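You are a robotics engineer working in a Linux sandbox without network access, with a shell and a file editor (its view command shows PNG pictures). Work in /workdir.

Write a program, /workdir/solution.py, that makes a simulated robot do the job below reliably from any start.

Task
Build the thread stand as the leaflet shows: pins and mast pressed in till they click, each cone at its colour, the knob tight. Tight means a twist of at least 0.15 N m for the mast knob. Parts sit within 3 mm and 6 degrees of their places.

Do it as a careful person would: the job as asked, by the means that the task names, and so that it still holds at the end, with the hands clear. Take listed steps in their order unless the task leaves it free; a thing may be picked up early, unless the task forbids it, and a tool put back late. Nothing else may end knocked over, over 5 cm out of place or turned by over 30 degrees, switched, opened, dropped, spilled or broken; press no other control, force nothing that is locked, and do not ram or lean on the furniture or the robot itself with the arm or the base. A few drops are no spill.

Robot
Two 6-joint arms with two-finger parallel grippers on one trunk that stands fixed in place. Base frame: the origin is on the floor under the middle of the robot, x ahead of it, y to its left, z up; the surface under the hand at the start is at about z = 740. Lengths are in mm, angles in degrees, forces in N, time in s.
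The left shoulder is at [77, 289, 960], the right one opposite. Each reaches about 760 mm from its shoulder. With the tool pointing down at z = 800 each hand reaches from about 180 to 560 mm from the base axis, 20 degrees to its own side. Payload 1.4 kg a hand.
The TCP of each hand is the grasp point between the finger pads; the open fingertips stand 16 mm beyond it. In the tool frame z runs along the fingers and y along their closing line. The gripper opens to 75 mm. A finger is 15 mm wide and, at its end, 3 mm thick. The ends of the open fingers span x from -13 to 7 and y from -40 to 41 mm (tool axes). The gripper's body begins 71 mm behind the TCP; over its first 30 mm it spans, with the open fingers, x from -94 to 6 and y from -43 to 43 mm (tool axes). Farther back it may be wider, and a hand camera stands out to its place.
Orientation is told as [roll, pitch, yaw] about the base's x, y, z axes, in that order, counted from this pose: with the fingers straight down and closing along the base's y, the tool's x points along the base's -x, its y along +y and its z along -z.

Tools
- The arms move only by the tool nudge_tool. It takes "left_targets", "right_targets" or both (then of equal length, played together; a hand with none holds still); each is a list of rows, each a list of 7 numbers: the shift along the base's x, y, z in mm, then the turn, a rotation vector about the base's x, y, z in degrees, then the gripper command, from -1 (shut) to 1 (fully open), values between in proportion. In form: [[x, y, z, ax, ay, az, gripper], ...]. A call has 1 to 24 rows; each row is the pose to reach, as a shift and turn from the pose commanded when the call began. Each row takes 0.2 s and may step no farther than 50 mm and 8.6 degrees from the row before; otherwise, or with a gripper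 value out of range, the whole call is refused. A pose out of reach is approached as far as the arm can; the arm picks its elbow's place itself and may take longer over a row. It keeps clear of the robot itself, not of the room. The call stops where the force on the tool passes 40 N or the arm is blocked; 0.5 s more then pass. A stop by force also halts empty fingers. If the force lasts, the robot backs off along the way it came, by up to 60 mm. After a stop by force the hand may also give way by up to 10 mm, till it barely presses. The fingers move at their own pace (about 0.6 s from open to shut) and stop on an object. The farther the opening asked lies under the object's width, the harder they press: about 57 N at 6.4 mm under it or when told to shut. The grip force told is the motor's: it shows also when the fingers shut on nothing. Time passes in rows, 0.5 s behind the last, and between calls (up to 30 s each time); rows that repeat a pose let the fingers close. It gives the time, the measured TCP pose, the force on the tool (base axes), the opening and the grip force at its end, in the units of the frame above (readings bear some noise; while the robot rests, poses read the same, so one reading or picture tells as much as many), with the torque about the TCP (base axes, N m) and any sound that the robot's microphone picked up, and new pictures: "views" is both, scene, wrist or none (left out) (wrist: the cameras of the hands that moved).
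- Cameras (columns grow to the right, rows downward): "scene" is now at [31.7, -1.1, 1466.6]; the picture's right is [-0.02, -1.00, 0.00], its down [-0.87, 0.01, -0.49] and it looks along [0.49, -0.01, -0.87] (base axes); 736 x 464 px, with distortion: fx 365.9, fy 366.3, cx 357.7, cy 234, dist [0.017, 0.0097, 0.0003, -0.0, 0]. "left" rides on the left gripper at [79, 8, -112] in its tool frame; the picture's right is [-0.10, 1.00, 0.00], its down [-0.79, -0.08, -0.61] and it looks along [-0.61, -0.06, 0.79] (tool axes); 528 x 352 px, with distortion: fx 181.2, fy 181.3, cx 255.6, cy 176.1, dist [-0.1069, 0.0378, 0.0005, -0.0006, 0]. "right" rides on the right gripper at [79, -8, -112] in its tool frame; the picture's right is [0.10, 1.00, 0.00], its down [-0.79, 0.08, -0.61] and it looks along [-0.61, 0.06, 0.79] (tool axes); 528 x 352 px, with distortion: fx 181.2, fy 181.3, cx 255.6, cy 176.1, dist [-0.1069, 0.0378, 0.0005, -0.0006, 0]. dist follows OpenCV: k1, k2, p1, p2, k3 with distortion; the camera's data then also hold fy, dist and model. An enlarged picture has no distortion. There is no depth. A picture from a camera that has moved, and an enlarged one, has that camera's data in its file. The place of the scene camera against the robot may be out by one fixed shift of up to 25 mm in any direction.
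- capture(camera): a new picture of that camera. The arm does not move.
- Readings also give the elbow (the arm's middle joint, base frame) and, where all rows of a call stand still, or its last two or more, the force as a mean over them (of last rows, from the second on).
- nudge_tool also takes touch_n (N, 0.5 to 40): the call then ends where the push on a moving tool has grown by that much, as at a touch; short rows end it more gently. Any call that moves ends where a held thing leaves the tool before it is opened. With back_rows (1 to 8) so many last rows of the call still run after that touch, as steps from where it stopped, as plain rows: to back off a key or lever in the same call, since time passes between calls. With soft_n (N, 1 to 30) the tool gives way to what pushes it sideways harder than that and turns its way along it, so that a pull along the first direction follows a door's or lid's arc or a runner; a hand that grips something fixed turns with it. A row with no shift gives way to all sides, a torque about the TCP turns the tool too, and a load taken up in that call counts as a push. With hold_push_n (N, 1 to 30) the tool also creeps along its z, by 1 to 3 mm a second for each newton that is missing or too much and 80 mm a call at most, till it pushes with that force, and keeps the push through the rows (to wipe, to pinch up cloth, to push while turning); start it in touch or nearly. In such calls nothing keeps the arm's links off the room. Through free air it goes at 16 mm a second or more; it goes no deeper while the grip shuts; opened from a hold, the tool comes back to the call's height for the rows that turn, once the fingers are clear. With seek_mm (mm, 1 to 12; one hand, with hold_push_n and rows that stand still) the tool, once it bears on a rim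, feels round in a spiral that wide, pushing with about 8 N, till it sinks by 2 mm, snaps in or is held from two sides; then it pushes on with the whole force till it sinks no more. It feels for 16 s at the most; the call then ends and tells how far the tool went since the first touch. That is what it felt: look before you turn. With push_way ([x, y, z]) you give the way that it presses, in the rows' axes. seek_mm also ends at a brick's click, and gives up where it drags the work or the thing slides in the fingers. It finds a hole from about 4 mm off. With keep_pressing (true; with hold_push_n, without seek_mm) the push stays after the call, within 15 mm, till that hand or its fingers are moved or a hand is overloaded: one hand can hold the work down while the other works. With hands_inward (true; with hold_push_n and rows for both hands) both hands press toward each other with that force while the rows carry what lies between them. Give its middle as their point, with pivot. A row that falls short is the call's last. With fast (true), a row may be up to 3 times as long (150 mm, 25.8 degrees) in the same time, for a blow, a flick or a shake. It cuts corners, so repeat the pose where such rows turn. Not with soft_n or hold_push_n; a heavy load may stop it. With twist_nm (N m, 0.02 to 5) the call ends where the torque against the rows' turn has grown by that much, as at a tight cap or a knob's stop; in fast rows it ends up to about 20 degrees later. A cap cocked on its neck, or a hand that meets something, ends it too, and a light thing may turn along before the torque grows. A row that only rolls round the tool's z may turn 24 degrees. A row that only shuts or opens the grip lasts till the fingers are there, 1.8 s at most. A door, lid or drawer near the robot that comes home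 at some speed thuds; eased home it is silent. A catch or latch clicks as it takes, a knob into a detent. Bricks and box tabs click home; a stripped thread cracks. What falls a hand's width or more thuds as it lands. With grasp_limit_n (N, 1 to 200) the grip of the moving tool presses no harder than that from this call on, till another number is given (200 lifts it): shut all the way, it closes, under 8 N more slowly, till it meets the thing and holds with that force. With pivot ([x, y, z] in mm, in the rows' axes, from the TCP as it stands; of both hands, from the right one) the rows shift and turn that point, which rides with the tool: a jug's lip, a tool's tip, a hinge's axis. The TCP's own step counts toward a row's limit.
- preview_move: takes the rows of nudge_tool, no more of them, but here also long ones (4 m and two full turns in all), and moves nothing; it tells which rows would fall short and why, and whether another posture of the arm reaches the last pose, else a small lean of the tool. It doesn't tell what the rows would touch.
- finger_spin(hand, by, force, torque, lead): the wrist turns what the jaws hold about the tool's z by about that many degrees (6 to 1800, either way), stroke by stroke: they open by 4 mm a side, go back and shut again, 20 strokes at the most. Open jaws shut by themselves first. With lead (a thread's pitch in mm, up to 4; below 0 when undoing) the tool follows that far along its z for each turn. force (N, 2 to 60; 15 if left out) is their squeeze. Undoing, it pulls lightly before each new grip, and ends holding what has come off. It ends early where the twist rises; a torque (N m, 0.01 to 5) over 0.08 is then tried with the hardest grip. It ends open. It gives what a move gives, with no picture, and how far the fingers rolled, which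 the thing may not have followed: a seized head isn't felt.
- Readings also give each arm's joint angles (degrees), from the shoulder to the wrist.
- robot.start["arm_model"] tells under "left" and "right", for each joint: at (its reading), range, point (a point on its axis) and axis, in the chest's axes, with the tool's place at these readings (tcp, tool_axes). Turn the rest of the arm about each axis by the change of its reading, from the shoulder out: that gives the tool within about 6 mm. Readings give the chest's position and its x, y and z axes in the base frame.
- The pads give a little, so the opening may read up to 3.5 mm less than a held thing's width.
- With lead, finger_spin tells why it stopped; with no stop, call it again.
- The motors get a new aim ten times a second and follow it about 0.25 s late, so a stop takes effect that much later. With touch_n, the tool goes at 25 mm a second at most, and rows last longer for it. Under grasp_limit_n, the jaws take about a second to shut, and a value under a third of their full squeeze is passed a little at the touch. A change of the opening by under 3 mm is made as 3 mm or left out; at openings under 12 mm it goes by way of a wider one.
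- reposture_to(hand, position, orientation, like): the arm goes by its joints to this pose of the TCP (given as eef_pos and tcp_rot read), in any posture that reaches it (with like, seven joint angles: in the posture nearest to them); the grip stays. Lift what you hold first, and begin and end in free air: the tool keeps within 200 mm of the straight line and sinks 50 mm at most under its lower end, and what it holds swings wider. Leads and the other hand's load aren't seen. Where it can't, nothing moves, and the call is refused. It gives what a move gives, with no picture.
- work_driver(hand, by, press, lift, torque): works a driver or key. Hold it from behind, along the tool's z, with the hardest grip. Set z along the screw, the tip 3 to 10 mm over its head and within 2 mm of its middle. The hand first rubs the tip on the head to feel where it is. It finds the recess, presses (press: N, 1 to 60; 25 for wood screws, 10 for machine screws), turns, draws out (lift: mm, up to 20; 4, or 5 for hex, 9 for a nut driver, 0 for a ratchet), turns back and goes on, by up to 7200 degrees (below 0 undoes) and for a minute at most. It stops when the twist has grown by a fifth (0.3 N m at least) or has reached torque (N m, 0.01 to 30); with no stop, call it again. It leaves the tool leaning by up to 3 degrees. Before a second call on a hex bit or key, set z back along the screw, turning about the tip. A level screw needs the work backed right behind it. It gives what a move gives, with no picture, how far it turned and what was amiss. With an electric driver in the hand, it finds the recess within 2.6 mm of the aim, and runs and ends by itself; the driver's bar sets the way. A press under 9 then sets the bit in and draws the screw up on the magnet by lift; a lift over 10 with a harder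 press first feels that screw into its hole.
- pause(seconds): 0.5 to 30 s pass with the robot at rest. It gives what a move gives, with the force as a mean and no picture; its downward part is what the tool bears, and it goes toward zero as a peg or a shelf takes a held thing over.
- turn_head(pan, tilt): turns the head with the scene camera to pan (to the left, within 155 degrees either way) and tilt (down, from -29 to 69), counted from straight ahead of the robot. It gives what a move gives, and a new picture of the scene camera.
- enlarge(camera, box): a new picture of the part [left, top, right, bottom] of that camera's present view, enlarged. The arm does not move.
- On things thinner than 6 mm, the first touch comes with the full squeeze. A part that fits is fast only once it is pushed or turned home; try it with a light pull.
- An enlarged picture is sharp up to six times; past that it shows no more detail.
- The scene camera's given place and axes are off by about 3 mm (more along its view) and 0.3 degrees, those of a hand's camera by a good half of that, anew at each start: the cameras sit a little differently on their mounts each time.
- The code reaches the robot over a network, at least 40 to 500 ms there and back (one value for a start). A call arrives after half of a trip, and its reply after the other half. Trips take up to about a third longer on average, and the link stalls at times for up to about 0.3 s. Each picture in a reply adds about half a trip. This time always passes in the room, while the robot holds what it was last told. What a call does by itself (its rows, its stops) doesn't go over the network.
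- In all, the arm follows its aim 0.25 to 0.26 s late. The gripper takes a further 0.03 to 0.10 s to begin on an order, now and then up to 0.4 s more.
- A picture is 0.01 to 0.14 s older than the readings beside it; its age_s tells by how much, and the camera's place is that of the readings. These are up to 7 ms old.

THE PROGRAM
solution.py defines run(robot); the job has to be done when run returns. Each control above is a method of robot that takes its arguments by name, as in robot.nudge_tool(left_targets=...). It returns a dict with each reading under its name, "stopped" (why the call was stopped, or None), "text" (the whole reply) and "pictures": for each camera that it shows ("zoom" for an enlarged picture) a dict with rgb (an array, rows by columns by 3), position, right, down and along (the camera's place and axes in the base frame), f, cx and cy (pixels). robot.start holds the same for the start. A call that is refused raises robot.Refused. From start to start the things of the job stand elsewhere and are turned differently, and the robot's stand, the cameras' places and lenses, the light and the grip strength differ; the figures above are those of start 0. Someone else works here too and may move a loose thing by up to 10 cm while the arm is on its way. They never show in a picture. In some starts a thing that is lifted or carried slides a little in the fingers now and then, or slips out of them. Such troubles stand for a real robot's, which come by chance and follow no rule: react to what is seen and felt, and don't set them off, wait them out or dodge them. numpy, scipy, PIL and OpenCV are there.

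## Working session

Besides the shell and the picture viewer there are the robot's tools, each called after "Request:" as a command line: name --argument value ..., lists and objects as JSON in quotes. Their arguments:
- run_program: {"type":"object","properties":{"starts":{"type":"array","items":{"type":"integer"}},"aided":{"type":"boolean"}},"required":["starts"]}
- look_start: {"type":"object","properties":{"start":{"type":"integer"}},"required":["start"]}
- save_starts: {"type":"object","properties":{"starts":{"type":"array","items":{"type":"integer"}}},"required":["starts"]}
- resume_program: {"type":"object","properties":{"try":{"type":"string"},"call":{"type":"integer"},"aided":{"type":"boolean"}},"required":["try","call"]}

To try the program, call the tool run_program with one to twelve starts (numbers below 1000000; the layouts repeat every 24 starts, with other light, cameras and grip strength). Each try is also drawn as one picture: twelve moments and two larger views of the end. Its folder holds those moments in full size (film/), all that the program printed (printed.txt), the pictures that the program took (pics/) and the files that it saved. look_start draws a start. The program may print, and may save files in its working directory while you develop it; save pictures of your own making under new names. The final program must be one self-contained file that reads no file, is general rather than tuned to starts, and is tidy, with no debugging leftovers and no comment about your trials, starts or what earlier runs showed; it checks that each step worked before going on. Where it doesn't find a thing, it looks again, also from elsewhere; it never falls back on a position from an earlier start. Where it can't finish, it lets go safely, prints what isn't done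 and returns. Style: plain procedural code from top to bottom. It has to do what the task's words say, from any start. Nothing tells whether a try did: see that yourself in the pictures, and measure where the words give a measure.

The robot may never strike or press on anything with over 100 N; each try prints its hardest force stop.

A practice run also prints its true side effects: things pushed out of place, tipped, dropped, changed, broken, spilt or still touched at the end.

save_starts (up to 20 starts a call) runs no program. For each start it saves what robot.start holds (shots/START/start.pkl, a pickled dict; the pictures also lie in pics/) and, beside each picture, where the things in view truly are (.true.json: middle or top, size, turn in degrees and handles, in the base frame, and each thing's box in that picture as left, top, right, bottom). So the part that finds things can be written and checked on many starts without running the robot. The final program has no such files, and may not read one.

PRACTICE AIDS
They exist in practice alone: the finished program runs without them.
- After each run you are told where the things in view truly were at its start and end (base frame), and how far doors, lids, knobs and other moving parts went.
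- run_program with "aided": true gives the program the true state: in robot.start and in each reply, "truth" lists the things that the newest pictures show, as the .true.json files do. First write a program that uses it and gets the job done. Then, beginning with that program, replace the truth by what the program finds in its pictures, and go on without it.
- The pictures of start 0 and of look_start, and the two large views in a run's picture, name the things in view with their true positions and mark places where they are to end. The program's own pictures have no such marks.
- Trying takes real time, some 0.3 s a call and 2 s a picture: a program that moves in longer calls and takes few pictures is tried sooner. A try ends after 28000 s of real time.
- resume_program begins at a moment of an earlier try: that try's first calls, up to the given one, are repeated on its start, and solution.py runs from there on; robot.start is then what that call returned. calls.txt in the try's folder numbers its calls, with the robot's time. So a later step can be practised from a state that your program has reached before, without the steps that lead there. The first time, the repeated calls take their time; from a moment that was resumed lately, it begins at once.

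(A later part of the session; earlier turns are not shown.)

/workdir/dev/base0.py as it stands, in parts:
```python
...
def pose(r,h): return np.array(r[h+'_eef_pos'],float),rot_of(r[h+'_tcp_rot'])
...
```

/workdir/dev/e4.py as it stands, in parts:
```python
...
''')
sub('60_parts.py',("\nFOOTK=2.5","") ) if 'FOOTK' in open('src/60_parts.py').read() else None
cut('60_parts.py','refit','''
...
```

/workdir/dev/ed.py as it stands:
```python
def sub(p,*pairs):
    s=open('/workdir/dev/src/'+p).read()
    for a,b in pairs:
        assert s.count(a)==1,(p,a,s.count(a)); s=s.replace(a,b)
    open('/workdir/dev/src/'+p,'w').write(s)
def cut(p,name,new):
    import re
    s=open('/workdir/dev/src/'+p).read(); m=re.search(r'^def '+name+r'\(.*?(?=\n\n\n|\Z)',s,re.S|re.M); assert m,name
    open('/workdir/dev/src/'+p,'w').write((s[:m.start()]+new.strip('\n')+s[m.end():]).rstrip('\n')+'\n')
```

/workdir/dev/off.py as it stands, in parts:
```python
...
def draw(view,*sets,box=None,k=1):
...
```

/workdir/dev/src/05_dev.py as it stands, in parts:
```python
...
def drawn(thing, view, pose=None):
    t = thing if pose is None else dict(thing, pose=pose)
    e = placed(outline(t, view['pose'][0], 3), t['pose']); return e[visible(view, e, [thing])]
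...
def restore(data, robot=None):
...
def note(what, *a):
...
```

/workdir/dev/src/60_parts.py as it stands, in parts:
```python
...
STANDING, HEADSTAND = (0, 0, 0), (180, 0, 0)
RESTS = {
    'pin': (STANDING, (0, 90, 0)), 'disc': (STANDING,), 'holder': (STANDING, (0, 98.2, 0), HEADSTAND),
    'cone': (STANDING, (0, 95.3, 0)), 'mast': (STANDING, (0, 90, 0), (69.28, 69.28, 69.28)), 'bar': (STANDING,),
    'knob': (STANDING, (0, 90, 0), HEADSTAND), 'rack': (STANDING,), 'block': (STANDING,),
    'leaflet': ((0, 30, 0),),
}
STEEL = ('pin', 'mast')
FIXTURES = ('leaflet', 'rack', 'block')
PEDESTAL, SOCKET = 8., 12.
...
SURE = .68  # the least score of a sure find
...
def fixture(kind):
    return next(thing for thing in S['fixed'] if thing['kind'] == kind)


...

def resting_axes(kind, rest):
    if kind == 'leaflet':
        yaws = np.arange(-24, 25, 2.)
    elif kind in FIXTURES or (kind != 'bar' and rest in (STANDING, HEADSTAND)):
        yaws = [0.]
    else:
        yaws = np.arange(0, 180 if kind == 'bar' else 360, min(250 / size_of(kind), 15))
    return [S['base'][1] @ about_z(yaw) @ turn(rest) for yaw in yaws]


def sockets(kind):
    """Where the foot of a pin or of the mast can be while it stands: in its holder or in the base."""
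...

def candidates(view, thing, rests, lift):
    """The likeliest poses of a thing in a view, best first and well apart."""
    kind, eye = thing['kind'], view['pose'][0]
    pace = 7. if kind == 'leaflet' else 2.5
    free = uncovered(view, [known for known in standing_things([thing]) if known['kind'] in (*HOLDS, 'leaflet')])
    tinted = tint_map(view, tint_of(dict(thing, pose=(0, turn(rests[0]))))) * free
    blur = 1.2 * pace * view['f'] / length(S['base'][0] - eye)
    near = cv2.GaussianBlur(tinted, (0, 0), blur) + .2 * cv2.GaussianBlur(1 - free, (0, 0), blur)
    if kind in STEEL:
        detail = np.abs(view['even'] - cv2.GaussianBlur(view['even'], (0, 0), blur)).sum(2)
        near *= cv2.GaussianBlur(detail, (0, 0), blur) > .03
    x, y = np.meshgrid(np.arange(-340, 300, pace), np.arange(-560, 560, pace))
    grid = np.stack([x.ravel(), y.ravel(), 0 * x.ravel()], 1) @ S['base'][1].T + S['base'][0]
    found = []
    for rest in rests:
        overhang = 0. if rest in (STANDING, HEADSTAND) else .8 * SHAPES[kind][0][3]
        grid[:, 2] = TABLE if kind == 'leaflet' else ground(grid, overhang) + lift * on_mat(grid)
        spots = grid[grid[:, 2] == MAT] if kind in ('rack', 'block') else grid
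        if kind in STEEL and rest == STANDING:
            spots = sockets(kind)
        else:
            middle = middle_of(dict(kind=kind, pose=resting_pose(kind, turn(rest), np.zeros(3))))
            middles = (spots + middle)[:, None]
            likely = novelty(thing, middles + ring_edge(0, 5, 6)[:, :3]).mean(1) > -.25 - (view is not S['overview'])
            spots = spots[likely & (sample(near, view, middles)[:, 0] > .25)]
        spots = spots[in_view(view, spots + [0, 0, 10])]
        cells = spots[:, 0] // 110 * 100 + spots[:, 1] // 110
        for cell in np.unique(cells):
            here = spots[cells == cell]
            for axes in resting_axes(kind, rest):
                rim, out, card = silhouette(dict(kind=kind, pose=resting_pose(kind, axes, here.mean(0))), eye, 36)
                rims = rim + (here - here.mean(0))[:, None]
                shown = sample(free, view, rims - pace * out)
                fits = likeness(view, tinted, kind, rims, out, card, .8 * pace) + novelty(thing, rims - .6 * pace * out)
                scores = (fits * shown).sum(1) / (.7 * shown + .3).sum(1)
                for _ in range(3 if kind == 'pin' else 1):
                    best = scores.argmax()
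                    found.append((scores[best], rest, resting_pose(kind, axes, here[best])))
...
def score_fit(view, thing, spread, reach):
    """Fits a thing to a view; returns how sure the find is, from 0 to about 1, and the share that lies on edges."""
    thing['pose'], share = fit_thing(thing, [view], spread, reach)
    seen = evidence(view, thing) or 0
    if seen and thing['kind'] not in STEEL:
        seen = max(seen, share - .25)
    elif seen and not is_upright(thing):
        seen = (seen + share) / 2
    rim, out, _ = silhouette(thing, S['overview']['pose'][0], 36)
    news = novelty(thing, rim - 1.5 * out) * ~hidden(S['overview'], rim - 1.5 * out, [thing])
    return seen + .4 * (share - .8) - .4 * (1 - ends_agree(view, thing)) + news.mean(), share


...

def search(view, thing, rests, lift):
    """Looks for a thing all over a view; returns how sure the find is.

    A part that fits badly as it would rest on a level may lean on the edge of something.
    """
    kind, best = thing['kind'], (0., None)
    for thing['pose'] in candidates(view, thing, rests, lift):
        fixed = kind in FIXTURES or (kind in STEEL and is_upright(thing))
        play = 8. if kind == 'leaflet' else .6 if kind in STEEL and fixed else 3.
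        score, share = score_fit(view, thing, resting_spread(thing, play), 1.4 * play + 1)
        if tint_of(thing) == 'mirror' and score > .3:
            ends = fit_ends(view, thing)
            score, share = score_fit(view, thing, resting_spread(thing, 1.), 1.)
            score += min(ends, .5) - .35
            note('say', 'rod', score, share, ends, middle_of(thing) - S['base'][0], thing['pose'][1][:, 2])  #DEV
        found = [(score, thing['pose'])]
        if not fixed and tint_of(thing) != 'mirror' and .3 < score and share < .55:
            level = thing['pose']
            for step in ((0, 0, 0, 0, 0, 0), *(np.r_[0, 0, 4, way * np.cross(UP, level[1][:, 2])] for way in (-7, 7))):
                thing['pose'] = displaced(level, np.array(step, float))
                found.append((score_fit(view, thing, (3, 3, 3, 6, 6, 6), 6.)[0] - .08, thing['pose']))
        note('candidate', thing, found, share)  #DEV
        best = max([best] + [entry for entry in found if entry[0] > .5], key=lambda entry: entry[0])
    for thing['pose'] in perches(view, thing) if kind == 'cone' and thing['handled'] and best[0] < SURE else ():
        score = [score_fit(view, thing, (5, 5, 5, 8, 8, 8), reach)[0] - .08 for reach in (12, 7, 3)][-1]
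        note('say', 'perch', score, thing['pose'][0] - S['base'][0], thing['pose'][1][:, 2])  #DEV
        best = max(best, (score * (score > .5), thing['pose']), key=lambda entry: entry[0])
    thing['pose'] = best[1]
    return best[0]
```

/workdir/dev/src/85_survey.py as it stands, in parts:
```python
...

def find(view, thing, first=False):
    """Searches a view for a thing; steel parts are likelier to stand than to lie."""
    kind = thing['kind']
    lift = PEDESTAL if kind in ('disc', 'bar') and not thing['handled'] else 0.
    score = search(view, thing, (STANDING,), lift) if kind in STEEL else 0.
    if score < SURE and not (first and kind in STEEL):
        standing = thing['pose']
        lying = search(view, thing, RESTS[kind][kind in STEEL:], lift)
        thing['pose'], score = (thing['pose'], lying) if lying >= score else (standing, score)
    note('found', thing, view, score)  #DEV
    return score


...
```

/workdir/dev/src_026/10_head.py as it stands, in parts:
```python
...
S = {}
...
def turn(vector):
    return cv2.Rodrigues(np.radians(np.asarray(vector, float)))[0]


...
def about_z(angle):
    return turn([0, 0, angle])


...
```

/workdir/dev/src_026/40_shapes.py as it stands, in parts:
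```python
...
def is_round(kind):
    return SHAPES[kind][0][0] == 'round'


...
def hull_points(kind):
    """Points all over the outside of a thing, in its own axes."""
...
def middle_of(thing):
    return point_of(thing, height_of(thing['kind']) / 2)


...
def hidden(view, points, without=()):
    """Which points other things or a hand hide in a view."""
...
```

```bash
cd /workdir/dev; cat xd.py; echo ------; cat d2.py; echo ------; cat off.py; echo ------; cat src/05_dev.py; cat lg.sh seg.sh
```

```text
DROPS = dict(pin=2, mast=1)
_travel = travel
def travel(hand, goal):
    t = S[hand]['holds']
    if t is not None and DROPS.get(t['kind'], 0) > 0 and not t.get('dropped'):
        DROPS[t['kind']] -= 1; t['dropped'] = True
        anchor(hand); path = clear_way(hand, goal, 10); k = int(len(path) * RNG[0].uniform(.1, .85))
        move(hand, *path[:k + 1]); log('TEST DROP', t['kind'], held_pose(hand)[0] - S['base'][0]); set_opening(hand, opening(hand) + 8); S[hand]['lost'] = True
        raise Trouble('test drop')
    _travel(hand, goal)
RNG = []
def run(robot):
    RNG.append(np.random.default_rng(int(abs(robot.start['right_eef_pos'][0] * 100))))
    begin(robot)
    holes = [on_base(0, y) for y in PIN_HOLES]
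    for kind, goals in (('pin', [(None, raised(hole, -SOCKET)) for hole in holes]), ('mast', [(None, on_base(0, 0, -SOCKET))])):
        try:
            assemble(kind, goals); print(kind, 'ok')
        except Trouble as e:
            log('STOPPED', e); print(kind, e)
------
from off import *
import off
def nt(what,*a):
    if what=='candidate': print('   ',round(a[1][0][0],2),round(a[2],2),(middle_of(dict(a[0],pose=a[1][0][1]))-S['base'][0]).round(),a[1][0][1][1][:,2],'lean',[round(x[0],2) for x in a[1][1:]])
off.note=nt
F='/workdir/runs/026_start57/'; first=sorted(glob.glob(F+'*_survey.pkl'))[0]; ims=[]
for f in sys.argv[1:]:
    f='/workdir/runs/'+f+'.pkl'
    v,_=with_news(f,first if '57' in f.split('/')[3] else None); t=part('mast'); t['pose']=None; t['handled']=True
    t0=time.time(); print(f); print(find(v,t),round(time.time()-t0))
    ims.append(cv2.resize(draw(v,*([drawn(t,v)] if t['pose'] is not None else [])),(736,461)))
ims+=[0*ims[0]]*(-len(ims)%2)
cv2.imwrite('/tmp/a.png',np.vstack([np.hstack(ims[k:k+2]) for k in range(0,len(ims),2)]))
------
"""offline harness: from off import *"""
import sys,glob,pickle,os
sys.path.insert(0,'/workdir/dev')
from mont import mont
for f in ['/workdir/dev/src/10_head.py','/workdir/dev/src/05_dev.py']+sorted(glob.glob('/workdir/dev/src/[2-9]*.py')):
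    exec(compile(open(f).read(),f,'exec'))
def log(*a): print(*a)
class Fake:
    def __init__(s,start): s.start=start
def load_start(n):
    st=pickle.load(open(f'/workdir/shots/{n%24}/start.pkl','rb'))
    S.clear(); S.update(robot=Fake(st),reading=st,fixed=[],parts=[],head_error=np.zeros(6)); start_arms(); return st
def survey(n):
    load_start(n); d=pickle.load(open(f'/workdir/runs/006_start{n}/survey.pkl','rb'))
    b=[t for t in d['truth'] if t['name']=='thread guide bar'][0]['centre']; S['true_base']=(np.array([b[0]+170,b[1]-10,769.]),EYE3)
    S['head']=d['scene']; vs=[view_of(p,'scene') for p in d['tiles']+d['close']]
    whole=view_of(d['scene'],'scene')
    S['base']=spot_base(whole); fit_base([whole],(10,10,3,15,.1,.1),(7,5,4,3,2,2))
    for v in vs: v['pose']=displaced(camera_pose(v),S['head_error'])
    S['labels']=('yellow','green','red','blue')
    sh=fit_base(vs[:8],(5,5,1,8,.25,.25),(8,6,4,3,2,1.5),S['labels'])
    for v in vs+[whole]: v['pose']=displaced(camera_pose(v),S['head_error'])
    S['marks']=placed(base_edges(S['labels']),S['base'])
    S['fixed']=[dict(kind='mat',pose=on_base(-70,0,TABLE-DECK)),dict(kind='cleats',pose=on_base(-9.5,0,MAT-DECK)),dict(kind='base',pose=on_base(-9.5,0,MAT-DECK))]
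    return d,vs,whole
def from_truth(p): return compose(compose(S['base'],inverse(S['true_base'])),(np.array(p,float),EYE3))
def draw(view,*sets,box=None,k=1):
    im=np.ascontiguousarray(view['rgb'][:,:,::-1]); o=np.zeros(2)
    if box is not None:
        px=project(view,box); o=np.maximum(px.min(0)-12,0).astype(int); e=(px.max(0)+12).astype(int); im=im[o[1]:e[1],o[0]:e[0]]
        k=min(520/im.shape[0],600/im.shape[1])
    im=cv2.resize(im,None,fx=k,fy=k,interpolation=cv2.INTER_CUBIC)
    for i,e in enumerate(sets):
        for p in project(view,e[:,:3]): cv2.circle(im,tuple(np.round(np.clip((p-o+.5)*k-.5,-999,9999)).astype(int)),1,[(255,0,255),(0,255,0),(0,0,255)][i%3],-1)
    return im
def revive(v):
    v=dict(v); v['image']=cv2.GaussianBlur(v['rgb'].astype(np.float32)/255,(0,0),.6); return v
def over(n):
    load_start(n); d=pickle.load(open(f'/workdir/runs/011_start{n}/over.pkl','rb')); S.update(d['S']); S['grey']={}
    d['whole']=revive(d['whole']); d['over']=revive(d['over']); d['close']=[(t,revive(v)) for t,v in d['close']]; balance(d['over']); return d
def with_news(f,first=None):
    """restore an old survey pickle and give it the news map from the run's first survey"""
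    first=first or sorted(glob.glob(os.path.dirname(f)+'/*_survey.pkl'))[0]
    restore(f); hd=[t['handled'] for t in S['parts']]
    b,_=restore(first); vac=cv2.erode(uncovered(b,[t for t,h in zip(S['parts'],hd) if h]),np.ones((5,5))); back=cv2.GaussianBlur(b['image'],(0,0),1)
    fs=[x for x in sorted(glob.glob(os.path.dirname(f)+'/*_survey.pkl')) if os.path.basename(x)[:4]>=os.path.basename(f)[:4]]
    o,_=restore(f if f.endswith('survey.pkl') or not fs else fs[0]); v,t=restore(f)
    now=cv2.GaussianBlur(o['image'],(0,0),1); ch=np.linalg.norm(now-back,axis=2)>.015+.05*np.linalg.norm(now+back,axis=2)
    o['news']=np.where(ch,.15,-.35*vac).astype(np.float32); S.update(overview=v if f.endswith('survey.pkl') else o,vacant=vac,backdrop=back); S['overview']['news']=o['news']
    return v,t
------
import pickle, time
import numpy as np, cv2
np.set_printoptions(precision=1, suppress=True, linewidth=220)
LOGF = []
def log(*a):
    if not LOGF: LOGF.append(open('log.txt', 'w'))
    t = S.get('reading', {}).get('time', 0)
    print(f'[{S.get("calls",0)} {t:.0f}s]', *[round(float(x), 2) if isinstance(x, (float, np.floating)) else x for x in a], file=LOGF[0], flush=True)
def dump(name, view, *edge_sets):
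    im = np.ascontiguousarray(view['rgb'][:, :, ::-1])
    for k, e in enumerate(edge_sets):
        if len(e):
            for p in project(view, e[:, :3]): cv2.circle(im, tuple(np.round(np.clip(p,-999,9999)).astype(int)), 1 if k else 0, [(255, 0, 255), (0, 255, 0), (0, 0, 255)][k % 3], -1)
    cv2.imwrite(f'{S.get("calls",0):04d}_{name}.jpg', im, [1, 88])
def drawn(thing, view, pose=None):
    t = thing if pose is None else dict(thing, pose=pose)
    e = placed(outline(t, view['pose'][0], 3), t['pose']); return e[visible(view, e, [thing])]
def pack(v):
    if v is None: return None
    if 'jpg' not in v: v['jpg'] = cv2.imencode('.jpg', v['rgb'], [1, 96])[1]
    if 'news' in v and 'newspng' not in v: v['newspng'] = cv2.imencode('.png', (v['news'] * 100 + 50).round().astype(np.uint8))[1]
    if 'blocked' in v and 'png' not in v: v['png'] = cv2.imencode('.png', v['blocked'])[1]
    return {k: x for k, x in v.items() if k not in ('image', 'hsv', 'even', 'rgb', 'blocked', 'news')}
def unpack(v):
    if v is None: return None
    v = dict(v); v['rgb'] = cv2.imdecode(v['jpg'], 1); v['image'] = cv2.GaussianBlur(v['rgb'].astype(np.float32) / 255, (0, 0), .6)
    v['blocked'] = cv2.imdecode(v['png'], 0) if 'png' in v else hand_mask(v) if v.get('camera') in HANDS and not isinstance(S[v['camera']]['holds'], int) else np.zeros(v['rgb'].shape[:2], np.uint8)
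    if 'newspng' in v: v['news'] = (cv2.imdecode(v['newspng'], 0).astype(np.float32) - 50) / 100
    return v
def keep(name, view, **more):
    ix = lambda t: next((i for i, p in enumerate(S['parts']) if p is t), None)
    light = lambda t: {k: (pack(x) if k == 'view' else x) for k, x in t.items()}
    st = {k: S[k] for k in S if k not in ('robot', 'truth', 'second')}
    st['fixed'] = [light(t) for t in S['fixed']]; st['parts'] = [light(t) for t in S['parts']]; st['head'] = pack(S['head']); st['overview'] = pack(S.get('overview'))
    if 'backdrop' in st: st['backdrop'] = cv2.imencode('.jpg', (st['backdrop'] * 255).round().astype(np.uint8), [1, 98])[1]; st['vacant'] = cv2.imencode('.png', np.atleast_2d(st['vacant']).astype(np.uint8))[1]
    st['reading'] = {k: x for k, x in S['reading'].items() if k not in ('pictures', 'arm_model')}
    for h in HANDS: st[h] = dict(S[h], holds=ix(S[h]['holds']), lens=pack(S[h]['lens']))
    if 'thing' in more: more['thing'] = ix(more['thing'])
    if 'second' in more: more['second'] = pack(more['second'])
    pickle.dump(dict(S=st, view=pack(view), **more), open(f'{S.get("calls",0):04d}_{name}.pkl', 'wb'))
def restore(data, robot=None):
    d = pickle.load(open(data, 'rb')) if isinstance(data, str) else pickle.loads(data); S.clear(); S.update(d['S']); S['head'] = unpack(S['head']); S['overview'] = unpack(S.get('overview'))
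    if 'backdrop' in S: S['backdrop'] = cv2.imdecode(S['backdrop'], 1).astype(np.float32) / 255; S['vacant'] = cv2.imdecode(S['vacant'], 0).astype(np.float32)
    for t in S['fixed']:
        if t['kind'] == 'plate': t.update(kind='chest', pose=((shoulder('left') + shoulder('right')) / 2 - [32, 0, 180], EYE3))
    for t in S['fixed'] + S['parts']:
        t['view'] = unpack(t.get('view'))
        for k, x in dict(last_seen=None, missed_at=None, handled=False, home=False, done=False, failures=[], hunts=0, placings=0, bumped=False).items(): t.setdefault(k, x)
    for h in HANDS: S[h]['lens'] = unpack(S[h]['lens']); S[h]['holds'] = None if S[h]['holds'] is None else S['parts'][S[h]['holds']]
    S['second'] = unpack(d.get('second'))
    if robot is not None: S['robot'] = Spy(robot)
    return unpack(d['view']), (S['parts'][d['thing']] if d.get('thing') is not None else None)
def note(what, *a):
    if what in ('settle', 'travel', 'say'): log(what, *a)
    if what == 'locate':
        view, edges, spread, x, share, count = a
        log('locate', view['camera'], 'WIDE' if spread > 1 else '', x, share, count)
    if what == 'located' and not a[0]['located']: log('locate FAILED'); dump('nolocate', a[0], marks_in(a[0]))
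    if what == 'before':
        name, thing, views = a; S['was'] = thing['pose']
        keep(name, views[0], thing=thing, **({'second': views[1]} if name == 'held' and len(views) > 1 else {}))
    if what == 'after':
        name, thing, views, share, hand = a; t = inverse(tool(hand)) if name == 'held' else (np.zeros(3), EYE3)
        log(name, tint_of(thing), difference(compose(t, thing['pose']), compose(t, S['was'])), share, 'ev', evidence(views[0], thing), 'w', opening(hand))
        for k, view in enumerate(views[:1 + (name == 'held')]): dump(name + 'H' * k, view, drawn(thing, view, S['was']), drawn(thing, view))
    if what == 'state': state(*a)
    if what == 'look':
        hand, thing = a
        if thing['kind'] in STEEL: p = held_pose(hand); v = close_up(hand, p[0], 30); dump('gauge', v, drawn(thing, v, p))
    if what == 'press':
        hand, force, goal, give = a; r = S['reading']; q = read_angles(hand)
        state(hand, f'press {force}', goal)
        _, J = jacobian(lambda x: difference(forward(hand, x), forward(hand, q)), q)
        tau = np.degrees(J[:3].T @ r[hand + '_force']) / 1000 + J[3:].T @ r[hand + '_ft_torque']
        log('   lead', joints(hand, S[hand]['command'])[0] - q, 'tau', tau, 'off', q - joints_for(hand, goal)[0])
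    if what == 'plan':
        m = a[0]; h = m['hand']
        one = lambda t: f"tilt {np.degrees(np.arccos(-t[1][2,2])):.0f} margin {reach_margin(h,t):.0f} J {joints_for(h,t)[0].round()}"
        log('==== PLAN', tint_of(m['thing']), h, m['cost'], 'from', (m['thing']['pose'][0] - S['base'][0]).round(), 'up' if is_upright(m['thing']) else 'LYING', 'to', (m['place'][0] - S['base'][0]).round(), 'last' if m['last'] else 'VIA', 'grip', compose(inverse(m['thing']['pose']), m['take'])[0], one(m['take']), '>', one(m['give']), f'cpu {time.process_time():.0f}')
    if what == 'found':
        thing, view, score = a; log('found', tint_of(thing), score, *([(thing['pose'][0] - S['base'][0]).round(), thing['pose'][1][:, 2]] if thing['pose'] else []))
    if what == 'view':
        name, view, things = a; dump(name, view, *[np.vstack([drawn(t, view) for t in things if t['pose'] is not None] + [np.zeros((0, 12))])]); keep(name, view)
class Spy:
    def __init__(s, robot): s.r = robot; s.start = robot.start; s.Refused = robot.Refused
    def __getattr__(s, name):
        def call(**kw):
            S['calls'] = S.get('calls', 0) + 1
            r = getattr(s.r, name)(**kw)
            if name == 'nudge_tool':
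                with open('trace.pkl', 'ab') as f: pickle.dump((S['calls'], kw, {k: x for k, x in r.items() if k not in ('pictures', 'text', 'truth')}, {h: (S[h]['command'], S[h]['shoulder']) for h in HANDS}), f)
            if 'truth' in r: S['truth'] = r['truth']
            known = ('time', 'left_', 'right_', 'chest', 'head', 'left joints', 'right joints')
            extra = [l for l in r['text'].split('\n') if not l.startswith(known)]
            if name != 'enlarge' and (extra or r['stopped']): log('  SAYS', name, r['stopped'], '|', ' | '.join(l for l in extra if not r['stopped'] or r['stopped'] not in l))
            return r
        return call
def state(hand, tag='', goal=None):
    r = S['reading']; t = tool(hand)
    log(tag, hand, 'at', t[0], 'miss' if goal else '', difference(t, goal) if goal else '', 'F', r[hand + '_force'], 'T', r[hand + '_ft_torque'], 'w', r[hand + '_gripper_width'], 'g', r[hand + '_grip_force'])
#!/bin/bash
# lg.sh RUN : short story of a run
grep -E "PLAN|TROUBLE|DONE|STOPPED|lost|FAILED|SAYS.*(passed|left the|slip|thud|crack|blocked|heard: [^s])|knob height" /workdir/runs/$1/log.txt | sed -E 's/ margin [0-9-]+ J \[[^]]*\]//g; s/==== PLAN/P/; s/ grip \[[^]]*\]//; s/ cpu.*//; s/say //; s/  +/ /g; s/SAYS nudge_tool //' | cut -c1-${2:-170}
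#!/bin/bash
# seg.sh RUN lo hi [width]
awk -v lo=$2 -v hi=$3 '{n=substr($1,2)+0} n>=lo && n<=hi' /workdir/runs/$1/log.txt | grep -v -E "^\S+ \S+ +(lead|travel)|None \| stops so far" | sed -E 's/ +/ /g; s/stops so far.*//; s/\[ /[/g; s/ \]/]/g; s/; the commanded pose[^|]*//; s/SAYS nudge_tool //; s/the force on the tool changed by as much as was asked/TOUCH/; s/ \((left|right) hand\)//; s/ T \[[^]]*\]//; s/ at \[[^]]*\]//; s/ (left|right) / /' | cut -c1-${4:-170}
```

```bash
cd /workdir/runs; for s in 4 7 10 13 14 15; do echo == $s; ls 028_start$s | grep 'survey.*pkl' | tail -30 | tr '\n' ' '; echo; grep -n -i 'DROP\|STOP\|not to be\|out of reach' 028_start$s/log.txt | cut -c1-160; done
```

```text
== 4
0009_survey.pkl 0040_survey.pkl 0057_survey.pkl 0072_survey.pkl 0136_survey.pkl 0147_survey.pkl 0180_survey.pkl 0186_survey.pkl 0198_survey.pkl 0225_survey.pkl 0252_survey.pkl 0300_survey.pkl 0310_survey.pkl 0316_survey.pkl 0318_survey.pkl 0335_survey.pkl 0353_survey.pkl 0359_survey.pkl 
57:[49 71s] TEST DROP pin [ 15.1  92.7 101.9]
59:[50 72s] say TROUBLE test drop
86:[66 106s] TEST DROP pin [  57.7 -181.8   56.4]
87:[67 107s] say TROUBLE test drop
167:[141 201s]   SAYS nudge_tool stopped in row 4 (left hand): the force on the tool changed by as much as was asked; the commanded pose now lies on the row's l
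168:[142 202s]   SAYS nudge_tool stopped in row 4 (left hand): the force on the tool changed by as much as was asked; the commanded pose now lies on the row's l
233:[193 293s]   SAYS nudge_tool stopped in row 3 (left hand): the force on the tool changed by as much as was asked; the commanded pose now lies on the row's l
249:[204 317s]   SAYS nudge_tool stopped in row 5 (left hand): the force on the tool changed by as much as was asked; the commanded pose now lies on the row's l
250:[205 318s]   SAYS nudge_tool stopped in row 3 (left hand): the force on the tool changed by as much as was asked; the commanded pose now lies on the row's l
263:[218 333s]   SAYS nudge_tool stopped in row 2 (left hand): the force on the tool changed by as much as was asked; the commanded pose now lies on the row's l
361:[316 488s] STOPPED a pin is out of reach
371:[327 506s] TEST DROP mast [-2.5  1.2 67.3]
372:[328 507s] say TROUBLE test drop
439:[359 772s] STOPPED a mast is out of reach
== 7
0009_survey.pkl 0041_survey.pkl 0061_survey.pkl 0078_survey.pkl 0187_survey.pkl 0348_survey.pkl 0394_survey.pkl 0431_survey.pkl 0442_survey.pkl 0466_survey.pkl 0472_survey.pkl 0504_survey.pkl 0539_survey.pkl 0541_survey.pkl 0559_survey.pkl 0578_survey.pkl 0584_survey.pkl 
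58:[53 78s] TEST DROP pin [16.8 93.3 60.8]
59:[54 80s] say TROUBLE test drop
87:[71 121s] TEST DROP pin [  1.7 121.8 101.8]
89:[72 122s] say TROUBLE test drop
516:[552 735s] TEST DROP mast [-184.  -256.7   73.5]
518:[553 736s] say TROUBLE test drop
574:[584 951s] STOPPED a mast is out of reach
== 10
0009_survey.pkl 0041_survey.pkl 0059_survey.pkl 0081_survey.pkl 0123_survey.pkl 0155_survey.pkl 0165_survey.pkl 0175_survey.pkl 0223_survey.pkl 0231_survey.pkl 0237_survey.pkl 0245_survey.pkl 0247_survey.pkl 0265_survey.pkl 0275_survey.pkl 0283_survey.pkl 
57:[52 92s] TEST DROP pin [  65.9 -183.2   60.4]
58:[53 93s] say TROUBLE test drop
77:[73 139s] TEST DROP pin [ 73.4 -19.5  70.7]
79:[74 140s] say TROUBLE test drop
319:[245 528s] STOPPED a pin is out of reach
330:[258 552s] TEST DROP mast [ -43.9 -195.8   46.5]
331:[259 554s] say TROUBLE test drop
364:[283 685s] STOPPED a mast is out of reach
== 13
0009_survey.pkl 0040_survey.pkl 0059_survey.pkl 0076_survey.pkl 0110_survey.pkl 0140_survey.pkl 0175_survey.pkl 0196_survey.pkl 0228_survey.pkl 0230_survey.pkl 0247_survey.pkl 0291_survey.pkl 0334_survey.pkl 
59:[52 97s] TEST DROP pin [ 79.6 -86.1  72.4]
61:[53 98s] say TROUBLE test drop
79:[70 138s] TEST DROP pin [  56.5 -346.8  104.4]
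80:[71 139s] say TROUBLE test drop
115:[108 201s]   SAYS nudge_tool None | right hand out of reach, approached as far as the arm can: row 12 (row 12: joint 4 at its end (1 is at the shoulder); sh
148:[138 251s]   SAYS nudge_tool None | right hand out of reach, approached as far as the arm can: row 8 (row 8: joint 4 at its end (1 is at the shoulder); shor
285:[228 448s] STOPPED a pin is out of reach
295:[240 471s] TEST DROP mast [-159.6 -301.5  102.2]
297:[241 472s] say TROUBLE test drop
444:[334 916s] STOPPED a mast is not to be found
== 14
0009_survey.pkl 0041_survey.pkl 0059_survey.pkl 0078_survey.pkl 0107_survey.pkl 0163_survey.pkl 0172_survey.pkl 0205_survey.pkl 0213_survey.pkl 0236_survey.pkl 0238_survey.pkl 0257_survey.pkl 0299_survey.pkl 0333_survey.pkl 
59:[52 82s] TEST DROP pin [  72.7 -118.7   65.8]
60:[53 83s] say TROUBLE test drop
79:[72 124s] TEST DROP pin [34.  73.5 65.9]
80:[73 125s] say TROUBLE test drop
293:[236 422s] STOPPED a pin is out of reach
303:[250 446s] TEST DROP mast [ -43.9 -192.    51.6]
304:[251 447s] say TROUBLE test drop
== 15
0009_survey.pkl 0041_survey.pkl 0058_survey.pkl 0079_survey.pkl 0127_survey.pkl 0157_survey.pkl 0206_survey.pkl 0234_survey.pkl 0266_survey.pkl 0272_survey.pkl 0278_survey.pkl 0280_survey.pkl 0297_survey.pkl 0321_survey.pkl 0364_survey.pkl 
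58:[50 81s] TEST DROP pin [ 32.   62.7 105.3]
60:[51 83s] say TROUBLE test drop
85:[72 126s] TEST DROP pin [ 57.9 -25.3  58.2]
86:[73 127s] say TROUBLE test drop
310:[278 466s] STOPPED a pin is out of reach
320:[290 485s] TEST DROP mast [ -45.2 -172.9  116.6]
322:[291 487s] say TROUBLE test drop
```

```bash
cd /workdir/dev; cp -r src src_028; cat > e1.py <<'EOF'
from ed import *
cut('src/60_parts.py','resting_axes','''def resting_axes(kind, rest):
    """The ways in which a resting thing may be turned, in steps that shift its ends by a few mm."""
    if kind == 'leaflet':
        yaws = np.arange(-24, 25, 2.)
    elif kind in FIXTURES or (is_round(kind) and rest in (STANDING, HEADSTAND)):
        yaws = [0.]
    else:
        span = np.ptp(hull_points(kind) @ turn(rest).T, axis=0)[:2].max()
        yaws = np.arange(0, 180 if rest == STANDING else 360, min(480 / span, 15))
    return [S['base'][1] @ about_z(yaw) @ turn(rest) for yaw in yaws]
''')
sub('src/60_parts.py',
('def candidates(view, thing, rests, lift):','def candidates(view, thing, rests, socketed=False):'),
("""    pace = 7. if kind == 'leaflet' else 2.5
""","""    pace = 7. if kind == 'leaflet' else 2.5
    lift = PEDESTAL if kind in ('disc', 'bar') and not thing['handled'] else 0.
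"""),
("        if kind in STEEL and rest == STANDING:\n            spots = sockets(kind)","        if socketed:\n            spots = sockets(kind)"),
("for axes in resting_axes(kind, rest):","for axes in [S['base'][1]] if socketed else resting_axes(kind, rest):"),
("def search(view, thing, rests, lift):\n    \"\"\"Looks for a thing all over a view; returns how sure the find is.","def search(view, thing, rests, socketed=False):\n    \"\"\"Looks for a thing all over a view; returns how sure the find is, and its pose."),
("candidates(view, thing, rests, lift):\n        fixed","candidates(view, thing, rests, socketed):\n        fixed"),
("play = 8. if kind == 'leaflet' else .6 if kind in STEEL and fixed else 3.","play = 8. if kind == 'leaflet' else .6 if socketed else 3."),
("    thing['pose'] = best[1]\n    return best[0]","    return best"),
("~hidden(S['overview'], rim - 1.5 * out, [thing])","~hidden(S['overview'], rim - 1.5 * out, [thing, fixture('leaflet')])"),
)
cut('src/85_survey.py','find','''def find(view, thing, first=False):
    """Searches a view for a thing; returns how sure the find is.  Steel parts are likeliest to stand in a socket."""
    kind, rests = thing['kind'], RESTS[thing['kind']]
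    finds = [search(view, thing, rests[:1], True) if kind in STEEL else search(view, thing, rests)]
    if kind in STEEL and finds[0][0] < SURE and not first:
        finds += [search(view, thing, some) for some in (rests[1:], rests[:1])[:1 + thing['handled']]]
    score, thing['pose'] = max(finds, key=lambda entry: entry[0])
    note('found', thing, view, score)  #DEV
    return score
''')
EOF
python3 e1.py; cat > d3.py <<'EOF'
from off import *
import off
def nt(what,*a):
    if what=='candidate' and a[1][0][0]>.45: print('   ',round(a[1][0][0],2),round(a[2],2),(middle_of(dict(a[0],pose=a[1][0][1]))-S['base'][0]).round(),a[1][0][1][1][:,2])
off.note=nt
kind=sys.argv[1]; ims=[]
for f in sys.argv[2:]:
    f='/workdir/runs/'+f+'_survey.pkl'
    v,_=restore(f); S['overview']=v
    ts=[t for t in S['parts'] if t['kind']==kind and t['handled'] and not t['done']]
    print(f,[(None if t['pose'] is None else ((middle_of(t)-S['base'][0]).round(),round(t['score'],2))) for t in ts])
    for t in ts: t['pose']=None
    for t in ts:
        t0=time.time(); print(round(find(v,t),2),None if t['pose'] is None else ((middle_of(t)-S['base'][0]).round(),t['pose'][1][:,2]),round(time.time()-t0))
    ims.append(cv2.resize(draw(v,*[drawn(t,v) for t in ts if t['pose'] is not None]),(736,461)))
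ims+=[0*ims[0]]*(-len(ims)%2)
cv2.imwrite('/tmp/a.png',np.vstack([np.hstack(ims[k:k+2]) for k in range(0,len(ims),2)]))
EOF
python3 d3.py pin 028_start4/0316 028_start10/0245 028_start13/0228 028_start14/0236 028_start15/0278 028_start8/$(ls ../runs/028_start8 | grep survey.pkl | tail -5 | head -1 | cut -c1-4) 2>&1 | cut -c1-200
```

```text
/workdir/runs/028_start4/0316_survey.pkl [(array([  41., -240.,  -14.]), 1.0)]
    1.03 0.85 [  93. -196.  -14.] [ 0.9 -0.4 -0. ]
    1.03 0.83 [  93. -196.  -14.] [ 0.9 -0.4 -0. ]
    1.0 0.8 [  99. -198.  -25.] [-0.9  0.4  0. ]
    0.64 0.59 [ 153. -215.  -25.] [ 1.  -0.3 -0. ]
    1.02 0.8 [  99. -198.  -25.] [-0.9  0.4  0. ]
1.03 (array([  93., -196.,  -14.]), array([ 0.9, -0.4, -0. ])) 3
/workdir/runs/028_start10/0245_survey.pkl [(array([ 56., 372., -14.]), 1.0), (array([  50., -139.,  -14.]), 1.0)]
    0.46 0.4 [  56. -348.   23.] [-0.  0.  1.]
    1.09 0.89 [116. -11. -25.] [-1.  -0.2  0. ]
    1.09 0.89 [116. -11. -25.] [-1.  -0.2 -0. ]
    1.02 0.84 [108. -12. -14.] [-1.  -0.2  0. ]
    0.99 0.84 [  51. -139.  -14.] [ 0.4 -0.9 -0. ]
1.09 (array([116., -11., -25.]), array([-1. , -0.2, -0. ])) 2
    0.46 0.4 [  56. -348.   23.] [-0.  0.  1.]
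    0.99 0.84 [  51. -139.  -14.] [ 0.4 -0.9 -0. ]
    0.85 0.68 [  54. -170.  -14.] [-0.1  1.  -0. ]
0.99 (array([  51., -139.,  -14.]), array([ 0.4, -0.9, -0. ])) 2
/workdir/runs/028_start13/0228_survey.pkl [(array([  43., -300.,  -14.]), 1.0)]
    0.92 0.74 [146. -90. -25.] [-1.   0.1  0. ]
    0.87 0.67 [148. -89. -25.] [-1.   0.1  0. ]
    0.89 0.75 [116. -88. -14.] [-1.   0.1 -0. ]
    0.8 0.62 [135. -88. -25.] [-1. -0. -0.]
0.92 (array([146., -90., -25.]), array([-1. ,  0.1,  0. ])) 3
/workdir/runs/028_start14/0236_survey.pkl [(array([  77., -164.,  -14.]), 1.0), (array([  79., -163.,  -14.]), 1.0)]
    0.85 0.54 [  83. -163.  -14.] [-0.2  1.   0. ]
    1.1 0.9 [ 71.  85. -14.] [0.9 0.3 0. ]
    0.92 0.63 [  80. -163.  -14.] [-0.2  1.  -0. ]
    1.12 0.98 [ 69.  85. -14.] [-0.9 -0.3 -0. ]
    1.11 0.9 [ 71.  85. -14.] [ 0.9  0.3 -0. ]
    1.15 0.94 [54. 79.  4.] [-0.9 -0.4 -0. ]
1.15 (array([54., 79.,  4.]), array([-0.9, -0.4, -0. ])) 3
    0.85 0.54 [  83. -163.  -14.] [-0.2  1.   0. ]
    0.92 0.63 [  80. -163.  -14.] [-0.2  1.  -0. ]
    0.95 0.67 [  80. -164.  -14.] [-0.1  1.  -0. ]
    0.9 0.62 [  80. -163.  -14.] [-0.1  1.  -0. ]
    0.98 0.76 [  78. -187.  -14.] [ 0.  1. -0.]
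    0.63 0.54 [  89. -196.  -14.] [ 0.4 -0.9 -0. ]
0.98 (array([  78., -187.,  -14.]), array([ 0.,  1., -0.])) 3
/workdir/runs/028_start15/0278_survey.pkl [(array([ 80., -19., -14.]), 1.0)]
    1.0 0.83 [ 86. -35. -14.] [-1.   0.2  0. ]
    0.99 0.83 [ 85. -35. -14.] [-1.   0.2  0. ]
    0.99 0.78 [ 95. -37. -25.] [ 1.  -0.2 -0. ]
1.0 (array([ 86., -35., -14.]), array([-1. ,  0.2,  0. ])) 3
/workdir/runs/028_start8/0211_survey.pkl [(array([ 127., -104.,  -25.]), 1.0), (array([ 85.,  39., -14.]), 1.0)]
    0.96 0.68 [ 126. -111.  -25.] [-0.1  1.  -0. ]
    0.95 0.68 [ 126. -112.  -25.] [-0.1  1.  -0. ]
    0.91 0.64 [ 126. -112.  -25.] [-0.1  1.  -0. ]
    0.89 0.66 [ 98.  38. -14.] [-1.  0. -0.]
    1.07 0.82 [132.  37. -25.] [ 1. -0. -0.]
    0.88 0.71 [ 127. -126.  -25.] [-0.1  1.   0. ]
1.07 (array([132.,  37., -25.]), array([ 1., -0., -0.])) 4
    0.96 0.68 [ 126. -111.  -25.] [-0.1  1.  -0. ]
    0.95 0.68 [ 126. -112.  -25.] [-0.1  1.  -0. ]
    0.91 0.64 [ 126. -112.  -25.] [-0.1  1.  -0. ]
    0.88 0.71 [ 127. -126.  -25.] [-0.1  1.   0. ]
    0.62 0.61 [ 132. -105.  -25.] [0. 1. 0.]
    0.57 0.55 [120. -81. -25.] [-0.2  1.   0. ]
0.96 (array([ 126., -111.,  -25.]), array([-0.1,  1. , -0. ])) 4Traceback (most recent call last):
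  File "/workdir/dev/e1.py", line 2, in <module>
    cut('src/60_parts.py','resting_axes','''def resting_axes(kind, rest):
    ~~~^^^^^^^^^^^^^^^^^^^^^^^^^^^^^^^^^^^^^^^^^^^^^^^^^^^^^^^^^^^^^^^^^^
        """The ways in which a resting thing may be turned, in steps that shift its ends by a few mm."""
        ^^^^^^^^^^^^^^^^^^^^^^^^^^^^^^^^^^^^^^^^^^^^^^^^^^^^^^^^^^^^^^^^^^^^^^^^^^^^^^^^^^^^^^^^^^^^^^^^
    ...<7 lines>...
        return [S['base'][1] @ about_z(yaw) @ turn(rest) for yaw in yaws]
        ^^^^^^^^^^^^^^^^^^^^^^^^^^^^^^^^^^^^^^^^^^^^^^^^^^^^^^^^^^^^^^^^^
    ''')
    ^^^^
  File "/workdir/dev/ed.py", line 8, in cut
    s=open('/workdir/dev/src/'+p).read(); m=re.search(r'^def '+name+r'\(.*?(?=\n\n\n|\Z)',s,re.S|re.M); assert m,name
      ~~~~^^^^^^^^^^^^^^^^^^^^^^^
FileNotFoundError: [Errno 2] No such file or directory: '/workdir/dev/src/src/60_parts.py'
```

```bash
cd /workdir/dev; sed -i "s#'src/#'#g" e1.py; python3 e1.py; python3 d3.py pin 028_start4/0316 028_start10/0245 028_start13/0228 028_start14/0236 028_start15/0278 028_start8/0211 2>&1 | cut -c1-200
```

```text
/workdir/runs/028_start4/0316_survey.pkl [(array([  41., -240.,  -14.]), 1.0)]
    1.05 0.85 [  93. -196.  -14.] [ 0.9 -0.4 -0. ]
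    1.02 0.84 [  97. -197.  -25.] [-0.9  0.4  0. ]
    1.02 0.83 [  93. -196.  -14.] [ 0.9 -0.4 -0. ]
    0.98 0.79 [  99. -198.  -25.] [-0.9  0.4 -0. ]
    0.87 0.9 [  58. -182.   23.] [-0. -0.  1.]
    0.45 0.58 [  42. -176.   23.] [ 0. -0.  1.]
1.05 (array([  93., -196.,  -14.]), array([ 0.9, -0.4, -0. ])) 3
/workdir/runs/028_start10/0245_survey.pkl [(array([ 56., 372., -14.]), 1.0), (array([  50., -139.,  -14.]), 1.0)]
    0.46 0.4 [  56. -348.   23.] [-0.  0.  1.]
    1.09 0.89 [116. -11. -25.] [-1.  -0.2  0. ]
    1.01 0.82 [109. -12. -14.] [-1.  -0.2 -0. ]
    1.09 0.89 [116. -11. -25.] [-1.  -0.2 -0. ]
    0.99 0.84 [  51. -139.  -14.] [ 0.4 -0.9 -0. ]
    0.98 0.83 [ 72. -19.  23.] [-0.  0.  1.]
    0.75 0.75 [ 89. -16.  23.] [-0.  0.  1.]
    0.49 0.6 [107. -13.  12.] [0. 0. 1.]
    0.64 0.6 [ 50. -23.  23.] [-0. -0.  1.]
    0.65 0.64 [ 38. -25.  41.] [-0. -0.  1.]
1.09 (array([116., -11., -25.]), array([-1. , -0.2, -0. ])) 3
    0.46 0.4 [  56. -348.   23.] [-0.  0.  1.]
    0.99 0.84 [  51. -139.  -14.] [ 0.4 -0.9 -0. ]
    1.0 0.84 [  51. -139.  -14.] [ 0.4 -0.9  0. ]
    0.48 0.43 [  56. -348.   23.] [-0. -0.  1.]
1.0 (array([  51., -139.,  -14.]), array([ 0.4, -0.9,  0. ])) 3
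/workdir/runs/028_start13/0228_survey.pkl [(array([  43., -300.,  -14.]), 1.0)]
    0.8 0.76 [148. -90. -25.] [-1.   0.1  0. ]
    0.79 0.74 [146. -90. -25.] [-1.   0.1  0. ]
    0.71 0.78 [150. -92. -25.] [-1.   0.2  0. ]
    0.89 0.75 [116. -88. -14.] [-1.   0.1  0. ]
    0.89 0.75 [116. -88. -14.] [-1.   0.1  0. ]
    0.8 0.82 [149. -91. -25.] [-1.   0.1  0. ]
    1.12 0.97 [ 80. -86.  23.] [-0. -0.  1.]
    0.64 0.72 [113. -88.  12.] [-0. -0.  1.]
    0.55 0.58 [ 56. -84.  23.] [ 0. -0.  1.]
    0.54 0.56 [-312. -457.   12.] [0. 0. 1.]
1.12 (array([ 80., -86.,  23.]), array([-0., -0.,  1.])) 3
/workdir/runs/028_start14/0236_survey.pkl [(array([  77., -164.,  -14.]), 1.0), (array([  79., -163.,  -14.]), 1.0)]
    0.92 0.63 [  80. -163.  -14.] [-0.2  1.  -0. ]
    0.89 0.58 [  83. -163.  -14.] [-0.2  1.   0. ]
    1.13 0.98 [ 69.  85. -14.] [-0.9 -0.3 -0. ]
    1.1 0.9 [ 71.  85. -14.] [ 0.9  0.3 -0. ]
    1.1 0.9 [ 71.  85. -14.] [ 0.9  0.3 -0. ]
    1.11 0.98 [ 69.  85. -14.] [-0.9 -0.3 -0. ]
    1.13 0.91 [34. 72. 41.] [-0.  0.  1.]
    1.1 0.89 [46. 76. 23.] [-0.  0.  1.]
    0.92 0.55 [11. 63. 41.] [-0.  0.  1.]
    0.48 0.62 [77. 87. 23.] [ 0. -0.  1.]
1.13 (array([ 69.,  85., -14.]), array([-0.9, -0.3, -0. ])) 3
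    0.92 0.63 [  80. -163.  -14.] [-0.2  1.  -0. ]
    0.89 0.58 [  83. -163.  -14.] [-0.2  1.   0. ]
    0.91 0.62 [  80. -163.  -14.] [-0.1  1.  -0. ]
    0.89 0.61 [  80. -163.  -14.] [-0.1  1.  -0. ]
    1.12 0.83 [  78. -177.  -14.] [0. 1. 0.]
    0.94 0.79 [  77. -201.  -14.] [ 0.1  1.  -0. ]
1.12 (array([  78., -177.,  -14.]), array([0., 1., 0.])) 3
/workdir/runs/028_start15/0278_survey.pkl [(array([ 80., -19., -14.]), 1.0)]
    1.0 0.83 [ 86. -35. -14.] [-1.   0.2  0. ]
    0.97 0.81 [ 85. -35. -14.] [-1.   0.2  0. ]
    0.94 0.71 [ 56. -28.  23.] [0. 0. 1.]
    0.87 0.61 [ 39. -23.  41.] [0. 0. 1.]
1.0 (array([ 86., -35., -14.]), array([-1. ,  0.2,  0. ])) 3
/workdir/runs/028_start8/0211_survey.pkl [(array([ 127., -104.,  -25.]), 1.0), (array([ 85.,  39., -14.]), 1.0)]
    0.92 0.64 [ 127. -112.  -25.] [-0.1  1.  -0. ]
    0.93 0.66 [ 126. -111.  -25.] [-0.1  1.  -0. ]
    0.7 0.59 [ 122. -104.  -25.] [-0.2 -1.  -0. ]
    0.95 0.68 [ 126. -111.  -25.] [-0.1  1.  -0. ]
    1.15 0.84 [ 89.  40. -14.] [ 1. -0.  0.]
    0.93 0.68 [ 126. -112.  -25.] [-0.1  1.  -0. ]
    0.54 0.77 [52. 42. 23.] [ 0. -0.  1.]
    0.49 0.69 [72. 40. 23.] [-0.  0.  1.]
    0.58 0.63 [38. 36. 41.] [0. 0. 1.]
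1.15 (array([ 89.,  40., -14.]), array([ 1., -0.,  0.])) 4
    0.92 0.64 [ 127. -112.  -25.] [-0.1  1.  -0. ]
    0.93 0.66 [ 126. -111.  -25.] [-0.1  1.  -0. ]
    0.7 0.59 [ 122. -104.  -25.] [-0.2 -1.  -0. ]
    0.95 0.68 [ 126. -111.  -25.] [-0.1  1.  -0. ]
    0.93 0.68 [ 126. -112.  -25.] [-0.1  1.  -0. ]
    0.69 0.62 [ 123. -104.  -25.] [-0.1 -1.  -0. ]
0.95 (array([ 126., -111.,  -25.]), array([-0.1,  1. , -0. ])) 4
```

```bash
cd /workdir/dev; cat > e1.py <<'EOF'
from ed import *
cut('85_survey.py','find','''def find(view, thing, first=False):
    """Searches a view for a thing; returns how sure the find is.

    Steel parts are likeliest to stand in a socket.  One that stands free looks much like one that lies
    pointing just at the camera, which is rarer.
    """
    kind, rests = thing['kind'], RESTS[thing['kind']]
    finds = [search(view, thing, rests[:1], True) if kind in STEEL else search(view, thing, rests)]
    if kind in STEEL and finds[0][0] < SURE and not first:
        finds.append(search(view, thing, rests[1:]))
        if thing['handled']:
            score, pose = search(view, thing, rests[:1])
            finds.append((score + .2 * (score > SURE), pose))
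    score, thing['pose'] = max(finds, key=lambda entry: entry[0])
    note('found', thing, view, score)  #DEV
    return score
''')
EOF
python3 e1.py; python3 d3.py mast 028_start7/0584 028_start10/0283 028_start13/0334 028_start4/0359 2>&1 | cut -c1-200
```

```text
/workdir/runs/028_start7/0584_survey.pkl [(array([155., -60., -24.]), 1.0)]
    0.63 0.74 [  85. -281.  -13.] [ 0.  1. -0.]
    0.63 0.75 [  84. -282.  -13.] [ 0.  1. -0.]
    0.63 0.73 [  85. -282.  -13.] [ 0.  1. -0.]
    0.63 0.76 [  84. -282.  -13.] [0. 1. 0.]
    0.46 0.52 [-147. -295.   70.] [ 0. -0.  1.]
    0.59 0.54 [-322.  443.   59.] [-0. -0.  1.]
0.63 (array([  85., -281.,  -13.]), array([ 0.,  1., -0.])) 15
/workdir/runs/028_start10/0283_survey.pkl [(array([159., -79., -24.]), 1.0)]
    0.83 0.64 [ -50. -197.   70.] [ 0. -0.  1.]
    0.69 0.68 [ -36. -200.   70.] [0. 0. 1.]
1.03 (array([ -50., -197.,   70.]), array([ 0., -0.,  1.])) 12
/workdir/runs/028_start13/0334_survey.pkl [None]
    0.72 0.67 [-168. -300.   70.] [-0. -0.  1.]
0.92 (array([-168., -300.,   70.]), array([-0., -0.,  1.])) 15
/workdir/runs/028_start4/0359_survey.pkl [(array([ 74., -38., -13.]), 1.0)]
    0.61 0.75 [ 85. -52. -13.] [ 0.7 -0.7  0. ]
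    0.5 0.59 [ 82. -48. -13.] [ 0.7 -0.7  0. ]
    0.51 0.59 [ 81. -46. -13.] [ 0.7 -0.7 -0. ]
    0.67 0.81 [ 86. -54. -13.] [ 0.7 -0.7 -0. ]
    0.49 0.46 [  87. -282.  -13.] [0. 1. 0.]
    0.5 0.46 [  86. -282.  -13.] [0. 1. 0.]
0.67 (array([ 86., -54., -13.]), array([ 0.7, -0.7, -0. ])) 17
```

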